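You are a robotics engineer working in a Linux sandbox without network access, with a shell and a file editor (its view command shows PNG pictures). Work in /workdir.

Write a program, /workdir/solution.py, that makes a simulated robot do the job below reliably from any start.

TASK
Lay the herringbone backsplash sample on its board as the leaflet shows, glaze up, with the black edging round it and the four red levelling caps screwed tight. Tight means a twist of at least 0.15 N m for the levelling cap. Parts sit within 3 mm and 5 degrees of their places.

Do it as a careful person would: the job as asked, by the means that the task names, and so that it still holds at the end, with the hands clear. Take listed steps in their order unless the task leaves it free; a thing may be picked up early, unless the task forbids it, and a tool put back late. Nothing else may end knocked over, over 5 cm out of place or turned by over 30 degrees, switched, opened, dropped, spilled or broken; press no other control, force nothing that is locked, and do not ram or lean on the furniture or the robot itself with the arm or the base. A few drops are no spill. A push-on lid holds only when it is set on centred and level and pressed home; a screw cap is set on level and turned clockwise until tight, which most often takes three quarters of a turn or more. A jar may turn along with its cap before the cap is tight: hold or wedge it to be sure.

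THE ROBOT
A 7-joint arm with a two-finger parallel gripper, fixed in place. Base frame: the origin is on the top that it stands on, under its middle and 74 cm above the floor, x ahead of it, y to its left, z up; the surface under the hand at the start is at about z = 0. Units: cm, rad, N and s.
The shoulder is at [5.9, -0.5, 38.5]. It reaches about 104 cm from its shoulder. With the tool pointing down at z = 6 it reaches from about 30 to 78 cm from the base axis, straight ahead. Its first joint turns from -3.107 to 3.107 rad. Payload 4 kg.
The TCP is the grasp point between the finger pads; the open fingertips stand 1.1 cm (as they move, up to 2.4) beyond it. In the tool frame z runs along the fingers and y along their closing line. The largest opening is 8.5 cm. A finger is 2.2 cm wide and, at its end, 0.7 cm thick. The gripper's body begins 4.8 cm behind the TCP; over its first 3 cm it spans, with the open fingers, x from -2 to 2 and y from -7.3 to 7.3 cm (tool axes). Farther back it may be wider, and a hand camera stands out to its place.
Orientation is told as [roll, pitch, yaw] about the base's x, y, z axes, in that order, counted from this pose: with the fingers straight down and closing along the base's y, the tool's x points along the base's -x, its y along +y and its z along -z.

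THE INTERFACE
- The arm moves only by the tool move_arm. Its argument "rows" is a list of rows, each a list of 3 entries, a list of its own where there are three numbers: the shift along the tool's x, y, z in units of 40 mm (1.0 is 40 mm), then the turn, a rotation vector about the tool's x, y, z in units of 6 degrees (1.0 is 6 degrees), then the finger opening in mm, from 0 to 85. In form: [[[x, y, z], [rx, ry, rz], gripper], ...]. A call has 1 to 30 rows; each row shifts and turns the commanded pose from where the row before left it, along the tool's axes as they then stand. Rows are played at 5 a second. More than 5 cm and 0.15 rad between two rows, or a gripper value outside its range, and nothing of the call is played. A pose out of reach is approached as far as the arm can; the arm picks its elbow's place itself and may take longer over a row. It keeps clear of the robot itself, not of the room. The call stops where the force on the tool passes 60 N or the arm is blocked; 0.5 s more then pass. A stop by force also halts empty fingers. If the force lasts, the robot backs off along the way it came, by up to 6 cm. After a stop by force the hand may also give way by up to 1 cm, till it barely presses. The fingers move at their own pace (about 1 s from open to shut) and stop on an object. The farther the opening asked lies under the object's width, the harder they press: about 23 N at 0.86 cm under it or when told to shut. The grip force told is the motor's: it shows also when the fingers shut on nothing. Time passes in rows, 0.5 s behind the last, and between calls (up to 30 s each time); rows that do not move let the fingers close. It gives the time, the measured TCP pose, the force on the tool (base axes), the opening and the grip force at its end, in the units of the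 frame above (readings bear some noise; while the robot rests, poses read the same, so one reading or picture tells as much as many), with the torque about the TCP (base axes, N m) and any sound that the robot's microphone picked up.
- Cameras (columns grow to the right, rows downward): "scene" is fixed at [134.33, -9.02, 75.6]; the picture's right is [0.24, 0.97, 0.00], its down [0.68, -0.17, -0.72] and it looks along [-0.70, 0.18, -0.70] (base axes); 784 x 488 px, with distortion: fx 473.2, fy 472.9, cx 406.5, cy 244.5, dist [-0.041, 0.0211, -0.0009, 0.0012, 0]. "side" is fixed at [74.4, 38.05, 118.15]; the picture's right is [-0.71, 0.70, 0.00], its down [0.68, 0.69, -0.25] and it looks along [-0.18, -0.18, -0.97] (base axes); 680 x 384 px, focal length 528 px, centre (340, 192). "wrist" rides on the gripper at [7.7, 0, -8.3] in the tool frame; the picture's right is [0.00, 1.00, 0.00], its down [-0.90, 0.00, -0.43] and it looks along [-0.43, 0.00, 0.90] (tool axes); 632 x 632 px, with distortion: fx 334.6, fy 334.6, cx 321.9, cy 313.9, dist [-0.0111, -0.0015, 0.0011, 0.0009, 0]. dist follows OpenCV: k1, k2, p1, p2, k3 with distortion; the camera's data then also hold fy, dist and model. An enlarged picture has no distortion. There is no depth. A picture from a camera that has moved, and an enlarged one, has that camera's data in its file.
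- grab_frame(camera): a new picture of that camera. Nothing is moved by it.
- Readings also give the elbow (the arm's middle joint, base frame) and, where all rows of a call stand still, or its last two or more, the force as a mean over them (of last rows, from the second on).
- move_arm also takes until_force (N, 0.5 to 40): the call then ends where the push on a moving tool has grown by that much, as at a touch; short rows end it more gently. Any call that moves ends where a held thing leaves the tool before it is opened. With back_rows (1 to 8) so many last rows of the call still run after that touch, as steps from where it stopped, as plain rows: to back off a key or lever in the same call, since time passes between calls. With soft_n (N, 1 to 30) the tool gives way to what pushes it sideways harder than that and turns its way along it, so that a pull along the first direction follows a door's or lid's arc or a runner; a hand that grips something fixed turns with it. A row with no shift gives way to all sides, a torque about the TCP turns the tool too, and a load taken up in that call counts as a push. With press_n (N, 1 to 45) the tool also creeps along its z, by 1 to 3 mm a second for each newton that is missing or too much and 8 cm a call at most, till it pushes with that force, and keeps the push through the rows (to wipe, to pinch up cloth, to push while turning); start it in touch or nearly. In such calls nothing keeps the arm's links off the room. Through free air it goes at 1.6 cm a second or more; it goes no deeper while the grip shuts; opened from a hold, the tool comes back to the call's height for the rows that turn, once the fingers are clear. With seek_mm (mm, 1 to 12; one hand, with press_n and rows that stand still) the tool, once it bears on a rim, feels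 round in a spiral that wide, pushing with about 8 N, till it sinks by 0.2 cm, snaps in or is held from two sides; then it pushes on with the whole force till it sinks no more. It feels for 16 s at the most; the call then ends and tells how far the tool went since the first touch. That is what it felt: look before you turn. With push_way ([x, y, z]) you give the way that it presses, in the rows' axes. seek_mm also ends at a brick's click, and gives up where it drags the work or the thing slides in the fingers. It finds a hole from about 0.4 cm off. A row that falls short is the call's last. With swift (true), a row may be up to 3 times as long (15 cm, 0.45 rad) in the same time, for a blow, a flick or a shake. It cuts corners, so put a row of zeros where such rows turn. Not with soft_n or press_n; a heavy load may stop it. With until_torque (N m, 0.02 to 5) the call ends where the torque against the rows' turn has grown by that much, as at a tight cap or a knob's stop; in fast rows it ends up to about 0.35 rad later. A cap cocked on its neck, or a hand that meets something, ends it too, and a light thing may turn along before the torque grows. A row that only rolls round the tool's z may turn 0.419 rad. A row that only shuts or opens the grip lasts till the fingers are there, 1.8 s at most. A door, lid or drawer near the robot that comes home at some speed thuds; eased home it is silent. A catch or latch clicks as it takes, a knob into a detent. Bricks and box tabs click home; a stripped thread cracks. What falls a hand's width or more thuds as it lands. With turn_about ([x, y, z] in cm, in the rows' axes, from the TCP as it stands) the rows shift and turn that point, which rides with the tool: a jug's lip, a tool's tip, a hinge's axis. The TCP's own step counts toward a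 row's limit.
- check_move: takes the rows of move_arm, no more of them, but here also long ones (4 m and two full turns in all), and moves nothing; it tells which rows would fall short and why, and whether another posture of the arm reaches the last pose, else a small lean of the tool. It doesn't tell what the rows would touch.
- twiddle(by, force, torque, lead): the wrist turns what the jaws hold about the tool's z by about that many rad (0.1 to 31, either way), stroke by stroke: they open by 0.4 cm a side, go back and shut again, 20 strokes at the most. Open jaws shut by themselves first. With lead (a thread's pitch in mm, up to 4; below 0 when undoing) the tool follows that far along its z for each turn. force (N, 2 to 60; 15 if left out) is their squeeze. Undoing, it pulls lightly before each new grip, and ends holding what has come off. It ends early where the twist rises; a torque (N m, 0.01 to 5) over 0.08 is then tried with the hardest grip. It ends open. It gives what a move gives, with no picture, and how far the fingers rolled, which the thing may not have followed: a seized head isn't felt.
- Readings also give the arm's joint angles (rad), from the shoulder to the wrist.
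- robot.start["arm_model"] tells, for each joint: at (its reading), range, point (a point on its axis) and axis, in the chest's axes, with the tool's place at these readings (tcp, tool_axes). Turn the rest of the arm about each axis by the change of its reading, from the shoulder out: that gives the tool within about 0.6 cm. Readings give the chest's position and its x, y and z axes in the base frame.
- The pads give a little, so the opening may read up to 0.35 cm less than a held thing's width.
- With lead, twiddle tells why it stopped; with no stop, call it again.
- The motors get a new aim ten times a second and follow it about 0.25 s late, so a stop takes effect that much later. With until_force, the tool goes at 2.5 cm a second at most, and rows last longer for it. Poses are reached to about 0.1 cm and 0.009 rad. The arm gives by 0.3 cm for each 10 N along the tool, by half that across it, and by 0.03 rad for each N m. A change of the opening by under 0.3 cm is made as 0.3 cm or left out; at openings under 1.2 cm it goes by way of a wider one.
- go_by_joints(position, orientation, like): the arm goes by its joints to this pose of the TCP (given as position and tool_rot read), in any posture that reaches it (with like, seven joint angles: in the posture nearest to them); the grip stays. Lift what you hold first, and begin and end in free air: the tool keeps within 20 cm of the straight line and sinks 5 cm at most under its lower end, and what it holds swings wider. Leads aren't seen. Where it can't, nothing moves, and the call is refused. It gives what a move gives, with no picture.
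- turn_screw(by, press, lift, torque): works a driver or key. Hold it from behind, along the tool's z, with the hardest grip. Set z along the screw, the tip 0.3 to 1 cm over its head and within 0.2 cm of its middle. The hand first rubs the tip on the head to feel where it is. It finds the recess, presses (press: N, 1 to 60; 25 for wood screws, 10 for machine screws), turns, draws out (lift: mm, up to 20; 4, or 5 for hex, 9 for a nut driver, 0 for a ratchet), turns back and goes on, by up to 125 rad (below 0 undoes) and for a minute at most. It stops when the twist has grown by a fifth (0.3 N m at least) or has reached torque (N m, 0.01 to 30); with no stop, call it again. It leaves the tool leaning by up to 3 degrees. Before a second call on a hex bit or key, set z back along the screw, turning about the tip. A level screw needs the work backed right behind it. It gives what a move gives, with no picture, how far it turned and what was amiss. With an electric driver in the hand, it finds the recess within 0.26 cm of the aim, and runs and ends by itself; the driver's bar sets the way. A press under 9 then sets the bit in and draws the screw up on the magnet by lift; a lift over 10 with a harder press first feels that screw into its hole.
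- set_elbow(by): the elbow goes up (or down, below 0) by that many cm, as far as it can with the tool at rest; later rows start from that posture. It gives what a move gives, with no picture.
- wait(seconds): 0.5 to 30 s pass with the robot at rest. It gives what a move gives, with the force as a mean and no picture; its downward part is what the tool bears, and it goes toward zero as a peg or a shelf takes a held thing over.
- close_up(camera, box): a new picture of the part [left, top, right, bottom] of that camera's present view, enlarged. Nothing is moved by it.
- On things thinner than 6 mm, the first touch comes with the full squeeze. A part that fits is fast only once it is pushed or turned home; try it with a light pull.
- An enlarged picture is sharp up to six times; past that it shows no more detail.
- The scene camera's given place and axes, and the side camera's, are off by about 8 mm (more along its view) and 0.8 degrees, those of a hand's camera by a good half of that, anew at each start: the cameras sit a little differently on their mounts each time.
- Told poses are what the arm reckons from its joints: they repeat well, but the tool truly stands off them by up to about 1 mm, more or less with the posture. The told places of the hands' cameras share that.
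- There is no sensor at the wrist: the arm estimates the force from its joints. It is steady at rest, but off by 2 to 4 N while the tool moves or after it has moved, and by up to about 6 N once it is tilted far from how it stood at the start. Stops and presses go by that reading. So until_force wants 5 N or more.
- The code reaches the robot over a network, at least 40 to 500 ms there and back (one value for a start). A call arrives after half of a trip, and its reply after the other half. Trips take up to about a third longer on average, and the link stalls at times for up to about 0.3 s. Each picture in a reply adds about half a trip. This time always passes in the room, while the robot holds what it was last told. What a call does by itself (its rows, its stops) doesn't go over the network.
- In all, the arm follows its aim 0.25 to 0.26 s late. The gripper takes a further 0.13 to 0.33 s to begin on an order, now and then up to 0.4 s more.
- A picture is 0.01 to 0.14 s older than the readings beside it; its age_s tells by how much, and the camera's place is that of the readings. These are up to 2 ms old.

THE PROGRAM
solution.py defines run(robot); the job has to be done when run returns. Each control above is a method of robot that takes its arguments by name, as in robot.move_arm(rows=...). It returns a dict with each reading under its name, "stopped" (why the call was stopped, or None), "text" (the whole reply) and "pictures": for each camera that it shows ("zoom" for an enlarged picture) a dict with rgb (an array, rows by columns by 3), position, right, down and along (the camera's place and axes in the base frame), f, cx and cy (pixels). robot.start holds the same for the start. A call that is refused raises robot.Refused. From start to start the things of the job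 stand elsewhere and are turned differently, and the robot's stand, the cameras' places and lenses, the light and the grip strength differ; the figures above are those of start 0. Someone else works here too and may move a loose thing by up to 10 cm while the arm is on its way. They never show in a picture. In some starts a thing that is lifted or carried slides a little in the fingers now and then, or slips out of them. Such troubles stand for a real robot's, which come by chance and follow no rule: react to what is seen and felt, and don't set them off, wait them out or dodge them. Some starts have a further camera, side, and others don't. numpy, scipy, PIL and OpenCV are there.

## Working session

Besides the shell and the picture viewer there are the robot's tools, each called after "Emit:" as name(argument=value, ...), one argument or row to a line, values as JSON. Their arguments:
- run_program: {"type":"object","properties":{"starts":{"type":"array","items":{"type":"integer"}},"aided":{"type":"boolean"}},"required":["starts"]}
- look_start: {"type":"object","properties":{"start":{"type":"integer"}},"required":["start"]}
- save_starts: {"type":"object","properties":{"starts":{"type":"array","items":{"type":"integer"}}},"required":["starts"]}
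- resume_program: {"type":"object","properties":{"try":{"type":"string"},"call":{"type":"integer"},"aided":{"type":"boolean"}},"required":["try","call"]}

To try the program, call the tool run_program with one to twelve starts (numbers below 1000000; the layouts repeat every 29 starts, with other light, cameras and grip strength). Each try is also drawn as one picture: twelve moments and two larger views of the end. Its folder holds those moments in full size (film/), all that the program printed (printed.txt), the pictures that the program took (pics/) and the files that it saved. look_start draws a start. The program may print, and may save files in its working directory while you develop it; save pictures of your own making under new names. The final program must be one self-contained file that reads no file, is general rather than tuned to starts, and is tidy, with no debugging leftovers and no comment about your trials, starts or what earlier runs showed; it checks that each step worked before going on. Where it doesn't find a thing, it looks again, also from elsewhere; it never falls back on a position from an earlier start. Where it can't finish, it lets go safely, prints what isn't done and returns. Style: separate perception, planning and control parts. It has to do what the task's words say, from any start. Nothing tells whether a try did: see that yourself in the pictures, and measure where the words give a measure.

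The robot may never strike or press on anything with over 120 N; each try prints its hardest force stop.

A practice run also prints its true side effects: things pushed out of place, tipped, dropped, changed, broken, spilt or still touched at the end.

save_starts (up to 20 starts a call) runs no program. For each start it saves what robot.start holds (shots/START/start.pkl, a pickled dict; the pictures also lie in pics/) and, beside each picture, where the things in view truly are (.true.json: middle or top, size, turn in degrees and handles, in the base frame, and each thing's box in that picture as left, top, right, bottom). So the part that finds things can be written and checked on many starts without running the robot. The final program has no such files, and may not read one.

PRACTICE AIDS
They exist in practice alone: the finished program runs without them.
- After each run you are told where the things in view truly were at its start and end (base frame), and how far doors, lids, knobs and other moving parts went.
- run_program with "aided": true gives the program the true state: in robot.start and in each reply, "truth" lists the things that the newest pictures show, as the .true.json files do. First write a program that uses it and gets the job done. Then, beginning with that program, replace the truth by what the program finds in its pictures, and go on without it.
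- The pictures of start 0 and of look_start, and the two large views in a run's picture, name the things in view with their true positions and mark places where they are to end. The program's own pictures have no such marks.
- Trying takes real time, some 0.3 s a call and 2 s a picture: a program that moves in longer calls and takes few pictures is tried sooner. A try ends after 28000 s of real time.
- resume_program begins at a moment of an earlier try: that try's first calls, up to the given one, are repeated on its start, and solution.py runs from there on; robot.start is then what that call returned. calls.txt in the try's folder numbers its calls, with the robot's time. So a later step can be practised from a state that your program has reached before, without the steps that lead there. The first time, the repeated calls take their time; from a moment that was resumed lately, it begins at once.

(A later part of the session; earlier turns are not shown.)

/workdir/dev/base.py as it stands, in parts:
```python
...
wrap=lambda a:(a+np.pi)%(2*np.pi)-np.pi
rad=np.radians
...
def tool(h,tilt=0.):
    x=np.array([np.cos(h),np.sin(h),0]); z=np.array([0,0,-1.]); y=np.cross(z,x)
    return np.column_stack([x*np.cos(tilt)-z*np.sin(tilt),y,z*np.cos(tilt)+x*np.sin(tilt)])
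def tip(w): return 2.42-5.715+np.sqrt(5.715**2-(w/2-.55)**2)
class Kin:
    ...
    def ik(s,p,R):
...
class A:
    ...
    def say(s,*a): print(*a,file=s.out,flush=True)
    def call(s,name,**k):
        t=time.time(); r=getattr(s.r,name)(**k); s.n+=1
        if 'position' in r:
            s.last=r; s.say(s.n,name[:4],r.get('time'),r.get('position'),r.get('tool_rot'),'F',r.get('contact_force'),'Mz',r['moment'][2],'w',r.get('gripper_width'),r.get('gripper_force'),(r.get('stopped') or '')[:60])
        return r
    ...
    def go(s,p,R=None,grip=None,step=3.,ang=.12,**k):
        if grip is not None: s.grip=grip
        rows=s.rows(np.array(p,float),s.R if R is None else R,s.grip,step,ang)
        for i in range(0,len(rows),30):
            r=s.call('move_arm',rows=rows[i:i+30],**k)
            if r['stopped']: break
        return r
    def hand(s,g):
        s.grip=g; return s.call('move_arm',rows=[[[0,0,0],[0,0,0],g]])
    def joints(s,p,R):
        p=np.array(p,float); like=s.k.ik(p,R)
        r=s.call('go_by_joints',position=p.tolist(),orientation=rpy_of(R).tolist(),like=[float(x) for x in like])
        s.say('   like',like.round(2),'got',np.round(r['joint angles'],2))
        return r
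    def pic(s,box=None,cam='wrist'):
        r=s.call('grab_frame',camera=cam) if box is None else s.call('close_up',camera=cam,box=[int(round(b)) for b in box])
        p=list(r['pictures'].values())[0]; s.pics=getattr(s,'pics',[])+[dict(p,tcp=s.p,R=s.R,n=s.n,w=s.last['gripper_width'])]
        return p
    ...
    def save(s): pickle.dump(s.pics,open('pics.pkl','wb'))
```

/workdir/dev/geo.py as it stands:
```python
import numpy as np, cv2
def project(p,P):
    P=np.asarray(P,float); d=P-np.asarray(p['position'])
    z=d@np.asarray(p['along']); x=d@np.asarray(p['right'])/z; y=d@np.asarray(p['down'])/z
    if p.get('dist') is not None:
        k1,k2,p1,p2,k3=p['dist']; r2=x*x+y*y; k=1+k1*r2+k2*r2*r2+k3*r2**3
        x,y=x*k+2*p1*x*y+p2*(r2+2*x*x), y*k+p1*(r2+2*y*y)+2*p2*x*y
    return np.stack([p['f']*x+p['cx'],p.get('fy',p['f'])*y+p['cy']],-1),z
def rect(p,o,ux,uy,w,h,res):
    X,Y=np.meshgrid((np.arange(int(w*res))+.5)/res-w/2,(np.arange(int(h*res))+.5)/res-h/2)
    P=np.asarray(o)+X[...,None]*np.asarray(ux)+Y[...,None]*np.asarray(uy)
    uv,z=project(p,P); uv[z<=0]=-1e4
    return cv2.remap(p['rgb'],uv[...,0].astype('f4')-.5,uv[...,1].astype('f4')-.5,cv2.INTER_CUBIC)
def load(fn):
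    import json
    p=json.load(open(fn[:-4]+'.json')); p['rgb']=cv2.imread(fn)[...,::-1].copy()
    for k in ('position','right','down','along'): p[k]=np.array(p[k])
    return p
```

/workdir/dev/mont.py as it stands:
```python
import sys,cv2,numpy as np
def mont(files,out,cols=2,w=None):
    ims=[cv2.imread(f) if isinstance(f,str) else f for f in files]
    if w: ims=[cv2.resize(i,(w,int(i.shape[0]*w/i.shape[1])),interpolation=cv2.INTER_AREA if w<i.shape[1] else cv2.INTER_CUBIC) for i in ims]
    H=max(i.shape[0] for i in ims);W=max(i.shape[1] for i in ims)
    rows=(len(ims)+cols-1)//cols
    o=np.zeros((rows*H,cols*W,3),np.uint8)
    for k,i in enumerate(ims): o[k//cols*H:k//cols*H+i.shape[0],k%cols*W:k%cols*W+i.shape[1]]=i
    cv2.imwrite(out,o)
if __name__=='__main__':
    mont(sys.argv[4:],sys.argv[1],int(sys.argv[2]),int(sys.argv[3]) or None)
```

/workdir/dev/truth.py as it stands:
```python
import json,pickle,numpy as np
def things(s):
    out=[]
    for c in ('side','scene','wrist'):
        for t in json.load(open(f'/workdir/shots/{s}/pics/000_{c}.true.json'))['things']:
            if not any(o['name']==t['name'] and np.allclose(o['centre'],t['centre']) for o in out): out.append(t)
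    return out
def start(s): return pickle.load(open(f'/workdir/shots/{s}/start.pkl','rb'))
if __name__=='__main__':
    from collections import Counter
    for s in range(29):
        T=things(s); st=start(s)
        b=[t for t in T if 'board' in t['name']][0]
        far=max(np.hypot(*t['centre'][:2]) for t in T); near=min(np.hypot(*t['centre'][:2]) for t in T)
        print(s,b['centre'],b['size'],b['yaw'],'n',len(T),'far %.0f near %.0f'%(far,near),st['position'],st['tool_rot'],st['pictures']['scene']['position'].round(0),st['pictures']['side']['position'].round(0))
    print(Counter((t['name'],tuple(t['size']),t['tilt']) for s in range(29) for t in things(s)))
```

View /workdir/dev/m1.png

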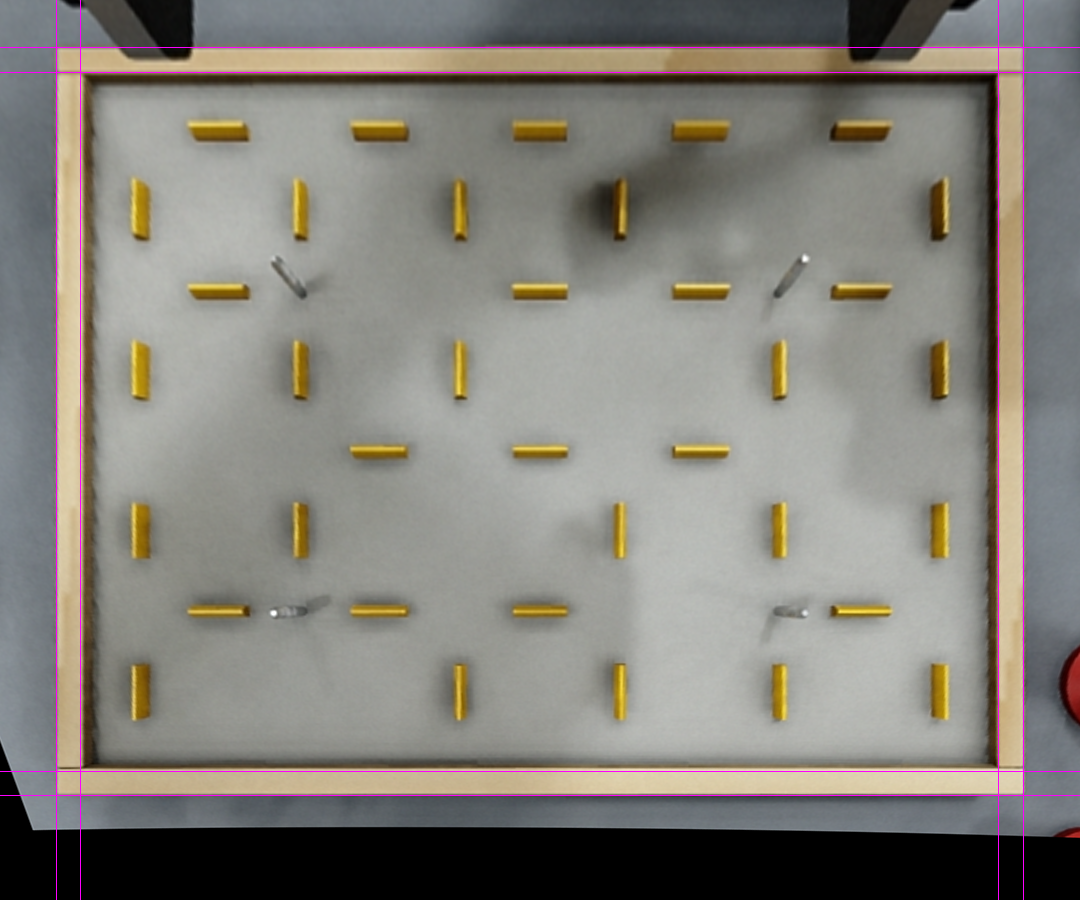

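```bash
cd /workdir; cat > dev/fitleaf.py <<'E'
import sys,glob; sys.path.insert(0,'/workdir/dev')
from geo import *; from scipy.optimize import least_squares; from scipy.spatial.transform import Rotation as Rot
x0=np.load('dev/x0.npy')
def cor(p,x=x0):
    Rm=np.column_stack([p['right'],p['down'],p['along']]); R2=Rm@Rot.from_rotvec(x[3:6]).as_matrix()
    return dict(p,position=p['position']+Rm@x[:3],right=R2[:,0],down=R2[:,1],along=R2[:,2])
w=cor(load('runs/005_start0/pics/004_wrist.png')); sc=load('shots/0/pics/000_scene.png'); sd=load('runs/003_start0/pics/003_zoom.png'); w0=cor(load('shots/0/pics/000_wrist.png'))
def fr(x):
    n=np.array([np.cos(x[2]),np.sin(x[2]),0]); u=np.array([-n[1],n[0],0]); v=-n*np.sin(x[3])+np.array([0,0,np.cos(x[3])])
    return np.array([x[0],x[1],.2]),u,v
def C(x,a,b):
    o,u,v=fr(x); return o+a*x[4]/2*u+b*x[5]*v
obs=[(w,1,0,(311,464)),(w,-1,0,(558,358)),(sc,-1,1,(205,143)),(sc,1,1,(341,66)),(sc,-1,0,(283,266)),(sc,1,0,(394,174)),(sd,1,1,(636,8)),(sd,1,0,(602,365)),(sd,-1,0,(82,353)),(w0,-1,1,(221,341))]
f=lambda x:np.concatenate([(project(p,C(x,a,b))[0]-uv)*(1 if p is w or p is w0 else .2*470/p['f']) for p,a,b,uv in obs])
r=least_squares(f,[45,5,.8,.4,40,30]); x=r.x; print(x.round(2),np.degrees(x[2:4]),r.fun.round(1))
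np.save('dev/leaf0.npy',x)
o,u,v=fr(x)
from mont import mont
ims=[rect(p,o+v*x[5]/2,u,-v,46,36,14)[...,::-1].copy() for p in (sd,w)]
ims.append(cv2.imread('runs/006_start0/pics/082_wrist.png')[:504]); ims.append(cv2.imread('runs/006_start0/pics/080_wrist.png')[:504])
mont(ims,'dev/m1.png',2)
for uv in [(255,207),(447,0)]:
    d=np.array([(uv[0]-w0['cx'])/w0['f'],(uv[1]-w0['cy'])/w0['f'],1])@np.array([w0['right'],w0['down'],w0['along']]); P=w0['position']-d*w0['position'][2]/d[2]; print('foot',(P-o)@u,(P-o)@np.cross(u,[0,0,1]))
E
python3 dev/fitleaf.py
```

```text
[46.54 -2.65  0.75  0.53 42.12 29.38] [43.12235696 30.23415271] [-0.3 -0.2 -0.8  0.6 -0.4  1.7 -0.2  1.   0.1  1.2 -0.4  0.2 -0.3  0.7
 -0.5  0.1 -0.4 -0.3 -0.2  0.2]
foot -21.03245068983275 -18.86433057518721
foot 5.623874448916401 -19.014302244175962
```

View /workdir/dev/m1.png

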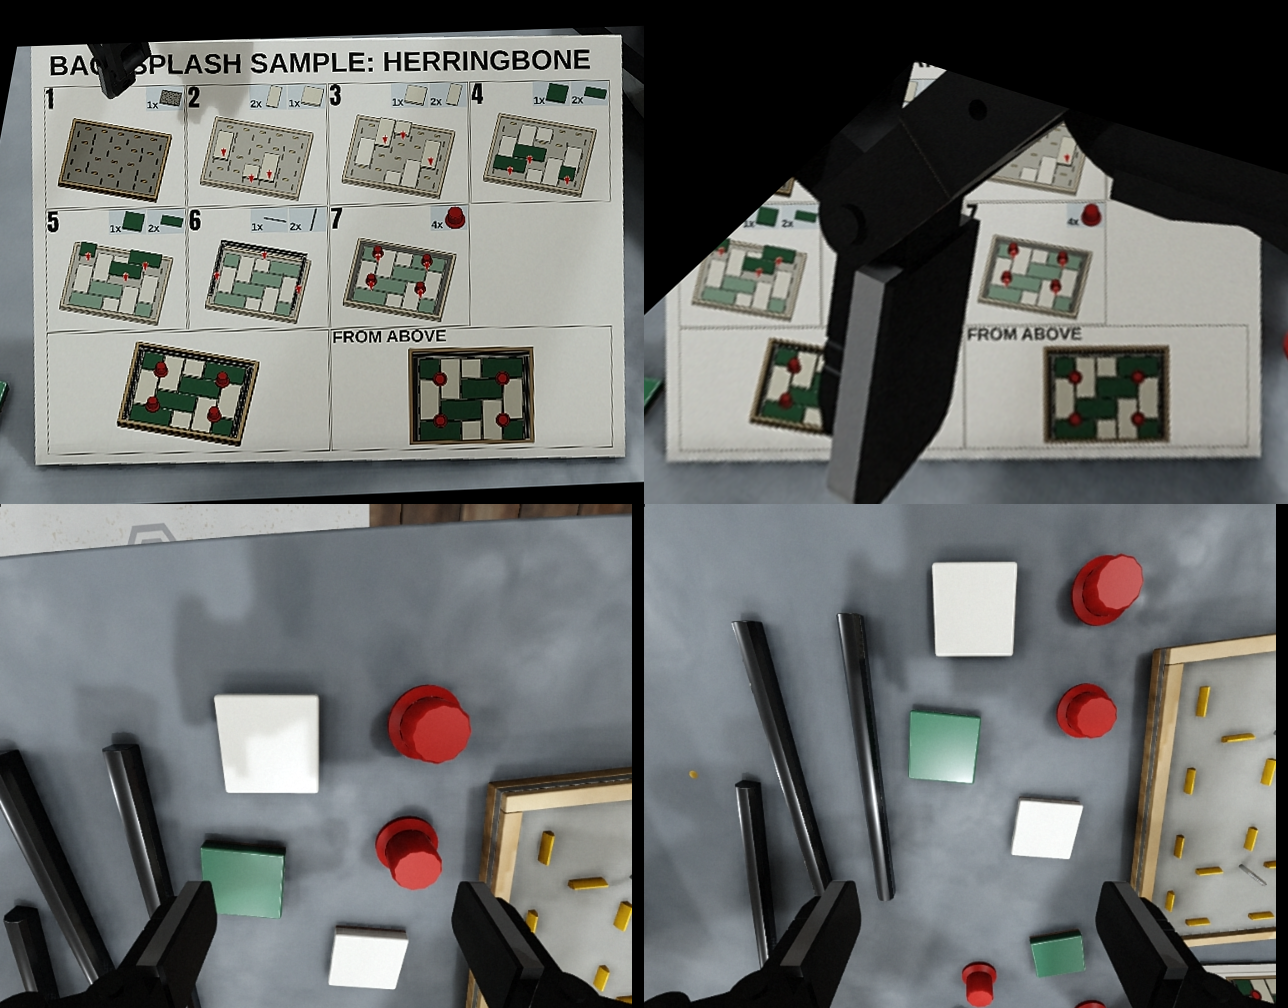

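```bash
cd /workdir; cat > dev/fitcap.py <<'E'
import sys,glob; sys.path.insert(0,'/workdir/dev')
from geo import *; from scipy.optimize import minimize; from scipy.spatial.transform import Rotation as Rot
x0=np.load('dev/x0.npy')
def cor(p,x=x0):
    Rm=np.column_stack([p['right'],p['down'],p['along']]); R2=Rm@Rot.from_rotvec(x[3:6]).as_matrix()
    return dict(p,position=p['position']+Rm@x[:3],right=R2[:,0],down=R2[:,1],along=R2[:,2])
ps=[cor(load(f)) for f in('runs/006_start0/pics/082_wrist.png','runs/006_start0/pics/080_wrist.png','runs/005_start0/pics/004_wrist.png')]
def red(p):
    im=p['rgb'].astype('f4')+4; return (im[...,0]>1.6*im[...,1])
t=np.linspace(0,2*np.pi,48,endpoint=False)
ring=lambda c,r,z:np.column_stack([c[0]+r*np.cos(t),c[1]+r*np.sin(t),0*t+z])
def render(p,c,x):
    m=np.zeros((632*2,632*2),'u1')
    for P in (np.vstack([ring(c,x[0],0),ring(c,x[0],x[1])]),np.vstack([ring(c,x[2],0),ring(c,x[2],x[3])])):
        cv2.fillConvexPoly(m,cv2.convexHull(np.round((project(p,P)[0]*2-.5)*16).astype('i4')),255,cv2.LINE_8,4)
    return cv2.resize(m,(632,632),interpolation=cv2.INTER_AREA)/255.
def plane(p,uv,z):
    d=np.array([(uv[0]-p['cx'])/p['f'],(uv[1]-p['cy'])/p['f'],1])@np.array([p['right'],p['down'],p['along']]); return p['position']+d*(z-p['position'][2])/d[2]
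c1=plane(ps[0],(430,222),1.5)[:2]; c2=plane(ps[0],(410,350),1.5)[:2]
M=[red(p) for p in ps]
def cost(x):
    s=0
    for p,m in zip(ps[:2],M):
        for c in (x[4:6],x[6:8]):
            r=render(p,c,x); u,v=project(p,[*c,1.5])[0].astype(int); sl=np.s_[max(v-55,0):v+55,u-55:u+55]; s+=abs(r[sl]-m[sl]).sum()
    return s
x=np.r_[1.9,.4,1.3,3,c1,c2]
for _ in range(2): x=minimize(cost,x,method='Nelder-Mead',options=dict(initial_simplex=np.vstack([x,x+.2*np.eye(8)]),maxfev=500)).x
print(x.round(2),cost(x))
from truth import *
def poly(t):
    a=np.radians(t['yaw']);R=np.array([[np.cos(a),-np.sin(a)],[np.sin(a),np.cos(a)]]); return (np.array([[1,1],[1,-1],[-1,-1],[-1,1]])*np.array(t['size'][:2])/2)@R.T+t['centre'][:2]
def gap(a,b):
    return min(min(-cv2.pointPolygonTest(q.astype('f4'),tuple(map(float,v)),True) for v in p) for p,q in((a,b),(b,a)))
g=[];far=[]
for s in range(29):
    T=things(s); g.append(round(min(gap(poly(a),poly(b)) for i,a in enumerate(T) for b in T[:i]),1))
    for t_ in T:
        d=np.array(t_['centre'][:2])-[6,0]; D=np.hypot(*d)
        if D>72: far.append((int(D),int(abs((t_['yaw']-np.degrees(np.arctan2(d[1],d[0]))+90)%180-90)),s,''.join(w[0] for w in t_['name'].split())))
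print(g); print(len(far),sorted(far)[::-1][:45]); print([f for f in far if f[3] not in('wt',)])
E
python3 dev/fitcap.py
```

```text
[ 1.77  0.56  1.27  2.85 48.66 41.88 43.4  37.29] 429.25098039215686
[2.1, 1.9, 1.7, 1.5, 1.4, 1.6, 1.9, 1.8, 1.7, 2.4, 1.9, 1.9, 1.5, 1.9, 1.6, 1.6, 1.8, 1.6, 1.8, 1.9, 1.9, 1.5, 1.8, 1.7, 2.5, 1.7, 2.0, 1.6, 1.9]
94 [(96, 47, 20, 'wt'), (93, 7, 22, 'wt'), (91, 71, 11, 'wt'), (91, 64, 7, 'wt'), (91, 45, 1, 'wt'), (91, 43, 15, 'wt'), (91, 39, 14, 'wt'), (91, 33, 10, 'wt'), (90, 29, 25, 'wt'), (89, 55, 15, 'wt'), (88, 42, 16, 'wt'), (88, 31, 20, 'gt'), (88, 27, 0, 'wt'), (88, 23, 28, 'wt'), (87, 57, 18, 'wt'), (87, 40, 3, 'wt'), (87, 38, 20, 'wt'), (87, 38, 4, 'wt'), (86, 66, 14, 'gt'), (86, 36, 3, 'wt'), (86, 32, 8, 'wht'), (85, 39, 28, 'wt'), (85, 39, 17, 'wt'), (84, 43, 9, 'wt'), (84, 27, 21, 'gt'), (84, 19, 9, 'wt'), (83, 42, 20, 'wt'), (83, 34, 2, 'wt'), (83, 22, 17, 'wt'), (82, 69, 19, 'wt'), (82, 58, 3, 'gt'), (82, 54, 22, 'wt'), (82, 22, 7, 'wt'), (82, 10, 5, 'wt'), (81, 55, 10, 'wt'), (81, 49, 10, 'wt'), (81, 45, 10, 'gt'), (81, 43, 15, 'wt'), (81, 38, 11, 'wt'), (81, 38, 0, 'wt'), (80, 86, 6, 'wt'), (80, 59, 25, 'wt'), (80, 48, 25, 'wt'), (80, 43, 2, 'wt'), (80, 42, 1, 'wt')]
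[(78, 26, 0, 'gt'), (77, 51, 1, 'gt'), (82, 58, 3, 'gt'), (73, 29, 3, 'gt'), (77, 76, 4, 'gt'), (73, 82, 6, 'gt'), (86, 32, 8, 'wht'), (72, 33, 8, 'sbe'), (72, 24, 8, 'lbe'), (81, 45, 10, 'gt'), (76, 32, 11, 'gt'), (86, 66, 14, 'gt'), (77, 75, 15, 'gt'), (73, 76, 16, 'gt'), (73, 41, 18, 'gt'), (88, 31, 20, 'gt'), (84, 27, 21, 'gt'), (79, 70, 22, 'gt'), (72, 78, 25, 'wht'), (72, 62, 25, 'gt'), (74, 45, 26, 'sbe'), (72, 33, 27, 'lbe'), (77, 23, 28, 'gt')]
```

```bash
cd /workdir
cat > solution.py <<'E'
import sys; sys.path.insert(0,'/workdir/dev')
from base import *
def run(robot):
    a=A(robot)
    def truth(name,near):
        r=a.call('grab_frame',camera='side'); t=min([t for t in r['truth'] if name in t['name']],key=lambda t:np.hypot(*(np.array(t['centre'][:2])-near[:2])))
        a.say('   TRUTH',t['centre'],t['yaw'],t['tilt']); return np.array(t['centre']),rad(t['yaw'])
    def exact(p,R):
        for _ in range(3):
            a.go(p,R)
            if np.linalg.norm(a.p-p)<.03: break
    def full(r): a.say('   >>',[l for l in r['text'].split('\n') if not any(l.startswith(k) for k in('time','position','tool_rot','contact','gripper','joint','elbow','chest'))])
    Z=np.array([0,0,1.]); d=lambda h:np.array([np.cos(h),np.sin(h),0])
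    a.go(a.p+[0,0,10]); a.joints([60,10,25],tool(rad(20)))
    # drag far tile
    a.hand(0); R=tool(rad(0),.75); c=np.array([94.7,-3.3,1])-3.5*d(rad(-30)); low=R[:,2]*2.4-R[:,0]*1.1
    a.joints(c-low+8*Z,R); a.go(c-low+1*Z,R); full(a.go(c-low-Z,R,step=.2,until_force=6))
    rows=a.rows(a.p+[-1,3.5,0],a.R,0,step=.5); full(a.call('move_arm',rows=rows,press_n=7,push_way=(a.R.T@-Z).tolist()))
    a.go(a.p+8*Z); c,y=truth('white',np.array([94,-2]))
    # tilted grasp
    h=wrap(2*y)/2; a.hand(64); R=tool(h,.8); low=R[:,2]*tip(4.9)-R[:,0]*1.1; g=c*[1,1,0]-1*d(h)
    a.joints(g-low+8*Z,R); a.pic(); a.go(g-low+1.6*Z,R); a.go(g-low+.15*Z,R,step=.4); a.hand(30); a.go(a.p+7*Z); a.pic(); truth('white',g)
    R=tool(rad(-30),.8); low=R[:,2]*tip(4.9)-R[:,0]*1.1; g=np.array([72,-33,0.])
    a.joints(np.array([82,-14,0])-low+9*Z,tool(rad(-15),.8)); a.joints(np.array([74,-20,0])-low+7*Z,tool(rad(-20),.8))
    g=np.array([74,-21.5,0]); R=tool(rad(-45),.8); low=R[:,2]*tip(4.9)-R[:,0]*1.1
    a.joints(g-low+5*Z,R); a.go(g-low+1*Z,R); a.go(g-low-Z,R,step=.2,until_force=6); a.hand(64); a.go(a.p+8*Z); c,y=truth('white',g)
    # upright pick and place
    O=np.array([53+.95*np.sin(rad(139.05)),16.94-.95*np.cos(rad(139.05)),0]); u=d(rad(139.05)); v=d(rad(229.05))
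    for near,cell,h2,bite in (((75.7,4),(-10.8,0),49.05,.8),((69.4,-3.2),(-2.7,-2.7),-40.95,.8)):
        c,y=truth(' tile',np.array(near)); h=wrap(2*y)/2; R=tool(h); g=c*[1,1,0]+Z*(1-bite+tip(4.9))
        a.joints(g+8*Z,R); a.go(g+2*Z,R); exact(g,R); a.hand(30); a.pic(); a.go(g+7*Z,R)
        R=tool(rad(h2)); t=O+cell[0]*u+cell[1]*v
        a.joints(t+Z*9,R); a.pic(); a.go(t+Z*(3+1-bite+tip(4.9)),R); exact(t+Z*(3+1-bite+tip(4.9)),R); a.pic(); a.go(t+Z*(2.65+tip(4.9)),R,step=.15,until_force=6); a.hand(58); a.go(a.p+5*Z); a.pic(); truth(' tile',t); a.say('   want',t); a.hand(64)
    # cap
    R=tool(rad(49)); g=np.array([48.66,41.88,1+tip(2.6)]); a.hand(45); a.joints(g+8*Z,R); a.go(g+2*Z,R); exact(g,R); a.hand(0); a.go(g+8*Z,R); a.pic()
    t=O-8.1*u-5.4*v; a.joints(t+Z*10,R); a.pic(); a.go(t+Z*8.1,R); exact(t+Z*8.1,R); full(a.go(t+Z*5,R,step=.15,until_force=6)); a.pic()
    for i in range(3):
        full(a.call('twiddle',by=6.3,torque=.25,lead=2))
    a.grip=45; a.go(a.p+6*Z); a.pic()
    a.save()
E
```

```text
(no output)
```

Emit:
run_program(
  starts=[0],
  aided=true,
)

```text
start 0: the program crashed; ended at 51 s after 21 calls; force stops 0; side effects: tl white2 is still touched; picture: runs/007_start0/film.png
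truly, at the start (base frame, cm): tile sample board middle [53.0, 16.8, 2.1], turned 139.0 degrees; white half tile middle [42.7, 46.8, 0.5], turned -48.0 degrees; white tile middle [84.6, 12.1, 0.5], turned -37.0 degrees; white tile middle [94.7, -3.3, 0.5], turned -30.0 degrees; white tile middle [75.7, 4.0, 0.5], turned 119.0 degrees; white tile middle [86.8, -7.9, 0.5], turned 136.0 degrees; white half tile middle [35.4, 32.6, 0.5], turned -53.0 degrees; green tile middle [69.4, -3.2, 0.5], turned 145.0 degrees; green half tile middle [35.1, 42.9, 0.5], turned -54.0 degrees; green tile middle [82.7, -14.8, 0.5], turned 143.0 degrees; green tile middle [63.9, -11.5, 0.5], turned 145.0 degrees; green half tile middle [26.8, 21.4, 0.5], turned 145.0 degrees; green tile middle [64.6, -26.6, 0.5], turned 125.0 degrees; short black edging middle [29.6, 45.3, 0.8], turned 132.0 degrees; short black edging middle [25.4, 49.6, 0.8], turned 135.0 degrees; long black edging middle [10.3, 44.3, 0.8], turned -58.0 degrees
truly, at the end (base frame, cm): tile sample board middle [53.0, 16.8, 2.1], turned 139.0 degrees; white half tile middle [42.7, 46.8, 0.5], turned -48.0 degrees; white tile middle [84.6, 12.1, 0.5], turned -37.0 degrees; white tile middle [74.9, -20.2, 7.4], turned -20.0 degrees; white tile middle [75.7, 4.0, 0.5], turned 119.0 degrees; white tile middle [86.8, -7.9, 0.5], turned 136.0 degrees; white half tile middle [35.4, 32.6, 0.5], turned -53.0 degrees; green tile middle [69.4, -3.2, 0.5], turned 145.0 degrees; green half tile middle [35.1, 42.9, 0.5], turned -54.0 degrees; green tile middle [82.7, -14.8, 0.5], turned 143.0 degrees; green tile middle [63.9, -11.5, 0.5], turned 145.0 degrees; green half tile middle [26.8, 21.4, 0.5], turned 145.0 degrees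; green tile middle [64.6, -26.6, 0.5], turned 125.0 degrees; short black edging middle [29.6, 45.3, 0.8], turned 132.0 degrees; short black edging middle [25.4, 49.6, 0.8], turned 135.0 degrees; long black edging middle [10.3, 44.3, 0.8], turned -58.0 degrees
Traceback (most recent call last):
  File "solution.py", line 26, in run
    a.joints(g-low+5*Z,R); a.go(g-low+1*Z,R); a.go(g-low-Z,R,step=.2,until_force=6); a.hand(64); a.go(a.p+8*Z); c,y=truth('white',g)
    ~~~~~~~~^^^^^^^^^^^^^
  File "/workdir/dev/base.py", line 63, in joints
    r=s.call('go_by_joints',position=p.tolist(),orientation=rpy_of(R).tolist(),like=[float(x) for x in like])
  File "/workdir/dev/base.py", line 40, in call
    t=time.time(); r=getattr(s.r,name)(**k); s.n+=1
                     ~~~~~~~~~~~~~~~~~^^^^^
Refused: it found no way there; nothing moved
```

```bash
cd /workdir; d=$(ls -d runs/* | tail -1); grep -v like $d/log.txt | cut -c1-330 | sed 's/: the force on the tool changed.*//' | awk '/TRUTH|>>|want|stopped|twid/ || NR%1==0' | cut -c1-260 | sed 's/\[[-0-9.]*, [-0-9.]*, [-0-9.]*\] F/F/'
```

```text
1 move 1.6 [49.08, -22.54, 42.14] F [0.3, 0.4, -0.6] Mz -0.09 w 8.51 0.1 
2 go_b 10.3 [60.0, 9.98, 25.01] F [-0.1, 0.7, -0.4] Mz -0.06 w 8.51 0.0 
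3 move 12.5 [59.98, 10.0, 24.97] F [-0.2, 0.7, -0.7] Mz -0.08 w 0.0 14.9 
4 go_b 16.2 [90.8, -1.61, 11.47] F [-0.5, 0.2, -1.3] Mz -0.02 w 0.0 15.1 
5 move 17.8 [90.83, -1.55, 4.51] F [-1.0, 1.0, -0.4] Mz 0.02 w 0.0 14.8 
6 move 20.7 [90.92, -1.57, 3.44] F [-0.3, 0.0, 0.5] Mz 0.28 w 0.0 15.4 stopped in row 11
   >> ['moment: [0.03, 0.06, 0.28]', "stopped in row 11
7 move 23.1 [90.23, 2.18, 3.46] F [-0.1, 1.2, 6.3] Mz 0.06 w 0.0 13.1 
   >> ['moment: [0.13, -0.35, 0.06]']
8 move 24.7 [89.96, 1.98, 10.61] F [0.7, 0.5, -0.3] Mz 0.06 w 0.0 15.3 
   TRUTH [94.1, 0.3, 0.5] -31.0 0
10 move 27.4 [90.02, 2.02, 10.52] F [-0.3, 1.4, -1.8] Mz -0.21 w 6.43 0.1 
11 go_b 32.8 [92.56, 1.23, 10.21] F [-0.2, -0.5, -1.9] Mz -0.03 w 6.43 0.2 
13 move 34.8 [92.6, 1.22, 3.91] F [0.7, 0.0, -0.2] Mz -0.07 w 6.43 0.2 
14 move 36.4 [92.69, 1.09, 2.31] F [1.9, 0.4, -2.0] Mz 0.03 w 6.43 0.1 
15 move 38.0 [92.68, 1.13, 2.36] F [0.9, 0.5, -1.4] Mz 0.11 w 4.93 22.3 
16 move 40.3 [92.68, 1.14, 9.43] F [1.2, 0.7, -2.1] Mz -0.1 w 4.93 22.7 
   TRUTH [94.1, 0.3, 7.6] -31.0 1
19 go_b 48.9 [81.37, -13.58, 11.2] F [1.7, 0.7, -2.9] Mz 0.11 w 4.93 22.9 
20 go_b 50.5 [73.29, -19.68, 9.28] F [1.7, 1.3, -2.0] Mz 0.02 w 4.93 22.5 
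```

```bash
cd /workdir; python3 - <<'E'
s=open('solution.py').read()
i=s.index("    a.go(a.p+[0,0,10])"); j=s.index("    # upright")
s=s[:i]+"    a.go(a.p+[0,0,10]); a.joints([60,10,25],tool(rad(20)),); a.hand(64)\n"+s[j:]
open('solution.py','w').write(s)
import sys; sys.path.insert(0,'dev')
from base import *; from truth import start
k=Kin(start(0)); R=tool(rad(-45),.8); low=R[:,2]*tip(4.9)-R[:,0]*1.1
print(k.ik(np.array([74,-21.5,5])-low,R))
E
```

```text
[-0.1032315   1.1189455   0.          1.55242881  1.95115851  0.50866125
 -2.51504912]
```

Emit:
run_program(
  starts=[0],
  aided=true,
)

```text
start 0: the program ran to its end; ended at 186 s after 69 calls; force stops 0; side effects: none; picture: runs/008_start0/film.png
truly, at the start (base frame, cm): tile sample board middle [53.0, 16.8, 2.1], turned 139.0 degrees; white half tile middle [42.7, 46.8, 0.5], turned -48.0 degrees; white tile middle [84.6, 12.1, 0.5], turned -37.0 degrees; white tile middle [94.7, -3.3, 0.5], turned -30.0 degrees; white tile middle [75.7, 4.0, 0.5], turned 119.0 degrees; white tile middle [86.8, -7.9, 0.5], turned 136.0 degrees; white half tile middle [35.4, 32.6, 0.5], turned -53.0 degrees; green tile middle [69.4, -3.2, 0.5], turned 145.0 degrees; green half tile middle [35.1, 42.9, 0.5], turned -54.0 degrees; green tile middle [82.7, -14.8, 0.5], turned 143.0 degrees; green tile middle [63.9, -11.5, 0.5], turned 145.0 degrees; green half tile middle [26.8, 21.4, 0.5], turned 145.0 degrees; green tile middle [64.6, -26.6, 0.5], turned 125.0 degrees; short black edging middle [29.6, 45.3, 0.8], turned 132.0 degrees; short black edging middle [25.4, 49.6, 0.8], turned 135.0 degrees; long black edging middle [10.3, 44.3, 0.8], turned -58.0 degrees
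truly, at the end (base frame, cm): tile sample board middle [53.0, 16.9, 2.1], turned 139.0 degrees; white half tile middle [42.7, 46.8, 0.5], turned -48.0 degrees; white tile middle [84.6, 12.1, 0.5], turned -37.0 degrees; white tile middle [94.7, -3.3, 0.5], turned -30.0 degrees; white tile middle [61.8, 10.5, 2.1], turned -131.0 degrees; white tile middle [86.8, -7.9, 0.5], turned 136.0 degrees; white half tile middle [35.4, 32.6, 0.5], turned -53.0 degrees; green tile middle [57.4, 17.8, 2.1], turned 139.0 degrees; green half tile middle [35.1, 42.9, 0.5], turned -54.0 degrees; green tile middle [82.7, -14.8, 0.5], turned 143.0 degrees; green tile middle [63.9, -11.5, 0.5], turned 145.0 degrees; green half tile middle [26.8, 21.4, 0.5], turned 145.0 degrees; green tile middle [64.6, -26.6, 0.5], turned 125.0 degrees; short black edging middle [29.6, 45.3, 0.8], turned 132.0 degrees; short black edging middle [25.4, 49.6, 0.8], turned 135.0 degrees; long black edging middle [10.3, 44.3, 0.8], turned -58.0 degrees
```

```bash
cd /workdir; d=$(ls -d runs/* | tail -1); grep -v like $d/log.txt | sed "s/: the force on the tool changed.*//" | cut -c1-420 | tail -n +4
```

```text
   TRUTH [75.7, 4.0, 0.5] 119.0 0
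5 go_b 17.1 [75.71, 4.02, 10.24] [0.003, 0.002, 2.077] F [0.1, 0.3, -0.8] Mz 0.22 w 6.43 0.0 
6 move 18.3 [75.7, 4.02, 4.39] [-0.003, -0.005, 2.079] F [-0.2, 0.3, 1.6] Mz 0.18 w 6.43 0.1 
7 move 19.5 [75.63, 3.96, 2.24] [0.003, 0.002, 2.079] F [-0.4, -0.3, -2.1] Mz 0.16 w 6.43 0.1 
8 move 20.6 [75.74, 4.01, 2.31] [0.003, 0.002, 2.079] F [-0.9, 0.4, 0.8] Mz 0.05 w 6.43 0.0 
9 move 21.7 [75.75, 4.0, 2.36] [-0.01, 0.001, 2.068] F [-1.1, -0.6, -0.5] Mz 0.02 w 6.43 0.1 
10 move 23.3 [75.74, 4.01, 2.35] [-0.009, 0.0, 2.07] F [-0.7, -0.5, -1.1] Mz 0.03 w 4.93 22.6 
12 move 25.1 [75.64, 3.99, 9.27] [0.005, 0.0, 2.075] F [-1.0, 1.4, -2.5] Mz 0.03 w 4.93 22.7 
13 go_b 31.3 [61.79, 10.63, 9.0] [0.002, -0.002, -2.286] F [-0.6, 0.0, -0.3] Mz 0.14 w 4.93 22.4 
15 move 33.2 [61.77, 10.53, 5.28] [-0.005, 0.004, -2.287] F [-0.4, -0.5, -1.2] Mz -0.04 w 4.93 23.1 
16 move 34.2 [61.77, 10.62, 5.28] [0.009, -0.004, -2.286] F [-0.4, -0.8, -1.8] Mz 0.06 w 4.93 22.5 
17 move 35.2 [61.81, 10.54, 5.24] [-0.005, 0.003, -2.286] F [-1.3, 0.0, -0.5] Mz 0.02 w 4.93 22.9 
18 move 36.2 [61.8, 10.53, 5.34] [-0.005, 0.002, -2.286] F [-0.8, 0.3, -0.7] Mz 0.09 w 4.93 23.0 
20 move 38.3 [61.73, 10.63, 4.75] [0.0, -0.005, -2.277] F [-1.4, 0.5, -1.3] Mz 0.13 w 4.93 22.5 
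21 move 39.7 [61.77, 10.67, 4.72] [0.005, -0.002, -2.279] F [-0.8, 0.4, -0.2] Mz -0.01 w 5.82 0.1 
22 move 41.2 [61.78, 10.67, 9.83] [0.005, -0.002, -2.279] F [-0.4, 0.1, 0.1] Mz 0.12 w 5.82 0.1 
   TRUTH [61.7, 10.5, 2.1] -131.0 0
   want [61.77967374 10.57919588  0.        ]
25 move 43.5 [61.77, 10.68, 9.78] [0.004, -0.002, -2.279] F [-0.5, 0.1, 0.0] Mz 0.12 w 6.43 0.1 
   TRUTH [69.4, -3.2, 0.5] 145.0 0
27 go_b 48.6 [69.39, -3.25, 10.27] [0.0, -0.004, 2.529] F [-0.8, 0.2, 0.4] Mz 0.19 w 6.43 0.1 
28 move 50.0 [69.44, -3.15, 4.34] [-0.002, 0.002, 2.529] F [-0.4, -0.9, -1.4] Mz 0.07 w 6.43 0.1 
29 move 51.2 [69.42, -3.25, 2.29] [-0.002, 0.002, 2.529] F [-0.1, 0.7, 0.1] Mz -0.01 w 6.43 0.1 
30 move 52.2 [69.42, -3.15, 2.26] [-0.001, 0.002, 2.54] F [0.2, 1.8, 0.0] Mz -0.02 w 6.43 0.1 
31 move 53.3 [69.36, -3.27, 2.23] [0.002, -0.007, 2.529] F [-1.0, 0.2, -1.1] Mz 0.01 w 6.43 0.2 
32 move 54.9 [69.36, -3.26, 2.25] [0.002, -0.007, 2.531] F [-1.7, -0.1, -1.5] Mz 0.13 w 4.86 22.9 
34 move 56.9 [69.33, -3.17, 9.33] [0.002, -0.002, 2.529] F [0.1, 0.7, -2.0] Mz 0.02 w 4.86 22.5 
35 go_b 59.3 [57.39, 18.01, 9.0] [0.004, 0.004, 2.433] F [-0.9, -1.2, -0.1] Mz 0.27 w 4.86 22.6 
37 move 61.0 [57.43, 17.89, 5.26] [-0.005, -0.002, 2.423] F [-0.3, -0.2, -1.4] Mz 0.07 w 4.86 22.7 
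38 move 62.1 [57.46, 17.86, 5.31] [-0.005, -0.002, 2.423] F [1.0, -0.5, -1.5] Mz 0.07 w 4.86 22.8 
39 move 63.1 [57.42, 17.98, 5.27] [0.003, 0.002, 2.423] F [-0.2, 0.2, -1.2] Mz -0.05 w 4.86 22.8 
40 move 64.2 [57.41, 17.96, 5.35] [0.003, 0.002, 2.431] F [0.3, -0.5, -1.6] Mz 0.06 w 4.86 23.2 
42 move 66.4 [57.53, 17.89, 4.76] [0.003, 0.002, 2.431] F [-0.7, 0.8, -1.2] Mz 0.01 w 4.86 22.7 
43 move 67.8 [57.51, 17.87, 4.74] [-0.004, -0.002, 2.431] F [-0.9, -0.1, -0.6] Mz 0.15 w 5.82 0.2 
44 move 69.2 [57.59, 17.89, 9.8] [0.0, -0.002, 2.431] F [-0.2, 0.7, -0.6] Mz 0.05 w 5.82 0.1 
   TRUTH [57.4, 17.8, 2.1] 139.0 0
   want [57.43147152 17.92719815  0.        ]
47 move 71.6 [57.52, 17.87, 9.73] [0.002, -0.002, 2.431] F [-0.8, 0.9, -0.2] Mz -0.02 w 6.43 0.1 
48 move 73.2 [57.52, 17.87, 9.73] [0.002, -0.002, 2.431] F [-0.8, 0.9, -0.2] Mz -0.03 w 4.51 0.0 
49 go_b 77.4 [48.63, 41.89, 11.37] [0.005, -0.002, -2.281] F [0.0, 1.0, -0.8] Mz 0.13 w 4.54 0.1 
50 move 78.7 [48.73, 41.91, 5.41] [-0.007, -0.002, -2.291] F [-0.4, -0.2, -1.2] Mz -0.04 w 4.54 0.1 
51 move 80.0 [48.59, 41.89, 3.32] [0.0, 0.002, -2.292] F [-0.8, 0.5, -0.7] Mz 0.16 w 4.54 0.1 
52 move 81.0 [48.71, 41.86, 3.42] [0.0, 0.001, -2.283] F [-0.9, 0.0, 0.4] Mz 0.11 w 4.54 0.2 
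53 move 82.0 [48.62, 41.88, 3.28] [0.0, 0.001, -2.283] F [-1.5, -0.3, -0.7] Mz 0.07 w 4.51 0.0 
54 move 83.7 [48.63, 41.87, 3.29] [0.0, 0.001, -2.283] F [-1.4, -0.2, -0.4] Mz 0.08 w 2.59 22.7 
55 move 85.2 [48.66, 41.85, 11.41] [0.0, 0.0, -2.283] F [-0.7, 0.2, -0.3] Mz -0.02 w 2.59 22.7 
57 go_b 88.1 [63.26, 16.43, 9.93] [0.0, 0.002, -2.29] F [-0.2, 0.6, -0.1] Mz -0.02 w 2.59 22.4 
59 move 89.6 [63.31, 16.44, 8.21] [0.0, 0.002, -2.281] F [-0.2, -0.6, -0.9] Mz 0.02 w 2.59 23.0 
60 move 90.6 [63.27, 16.46, 8.05] [0.003, -0.005, -2.288] F [-0.3, -0.6, -0.5] Mz 0.18 w 2.59 22.7 
61 move 91.6 [63.23, 16.38, 8.14] [-0.002, 0.005, -2.288] F [-1.4, 0.2, -0.5] Mz 0.01 w 2.59 22.9 
62 move 92.7 [63.37, 16.39, 7.99] [0.002, -0.003, -2.288] F [-1.0, -0.4, -0.4] Mz 0.26 w 2.59 22.8 
63 move 96.0 [63.27, 16.39, 6.33] [0.002, -0.003, -2.288] F [-1.6, 1.0, -0.1] Mz 0.12 w 2.59 23.0 stopped in row 13
   >> ['moment: [-0.17, -0.08, 0.12]', "stopped in row 13
65 twid 119.4 [63.26, 16.35, 6.17] [0.004, -0.002, 0.831] F [-1.6, 0.8, -0.1] Mz 0.04 w 3.9 0.2 
   >> ['mean force: [-1.46, 0.61, -0.13]', 'moment: [-0.32, -0.2, 0.04]', 'fingers rolled: 6.301', 'strokes: 3']
66 twid 152.0 [63.26, 16.32, 6.0] [0.002, -0.01, 0.82] F [-0.7, 0.7, -0.5] Mz 0.07 w 3.9 0.1 
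   >> ['mean force: [-0.98, 0.49, -0.45]', 'moment: [-0.32, -0.13, 0.07]', 'fingers rolled: 6.301', 'strokes: 3']
67 twid 184.2 [63.27, 16.37, 5.91] [-0.007, -0.01, 0.803] F [-1.6, 0.0, -0.3] Mz 0.0 w 3.9 0.0 
   >> ['mean force: [-1.56, 0.01, -0.2]', 'moment: [-0.19, -0.21, 0.0]', 'fingers rolled: 6.301', 'strokes: 3']
68 move 185.4 [63.24, 16.33, 11.88] [-0.007, -0.011, 0.805] F [-1.8, -0.4, -0.5] Mz -0.09 w 4.51 0.1 
```

```bash
cd /workdir; python3 - <<'E'
import pickle,sys; sys.path.insert(0,'dev')
from mont import *
P=pickle.load(open('runs/008_start0/pics.pkl','rb'))
print([p['n'] for p in P])
for p in P[::2]:
    Rm=np.column_stack([p['right'],p['down'],p['along']]); print((p['R'].T@(p['position']-p['tcp'])).round(3),(p['R'].T@Rm)[:,2].round(4),(p['R'].T@Rm)[:,0].round(4))
mont([P[i]['rgb'][...,::-1] for i in (0,2,6,9,10,11)],'dev/m1.png',3,500)
E
```

```text
[11, 14, 19, 23, 33, 36, 41, 45, 56, 58, 64, 69]
[ 7.626 -0.086 -8.39 ] [-4.298e-01 -8.000e-04  9.029e-01] [-5.e-04  1.e+00  7.e-04]
[ 7.77  -0.021 -8.414] [-4.290e-01 -1.000e-04  9.034e-01] [-6.e-04  1.e+00 -2.e-04]
[ 7.668 -0.105 -8.404] [-0.4294 -0.0019  0.9031] [-0.0013  1.      0.0015]
[ 7.664 -0.118 -8.365] [-0.4299 -0.      0.9028] [1.1e-03 1.0e+00 6.0e-04]
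[ 7.78  -0.032 -8.42 ] [-4.281e-01  4.000e-04  9.037e-01] [ 6.e-04  1.e+00 -2.e-04]
[ 7.773 -0.018 -8.393] [-4.300e-01 -1.000e-04  9.029e-01] [-5.e-04  1.e+00 -1.e-04]
```

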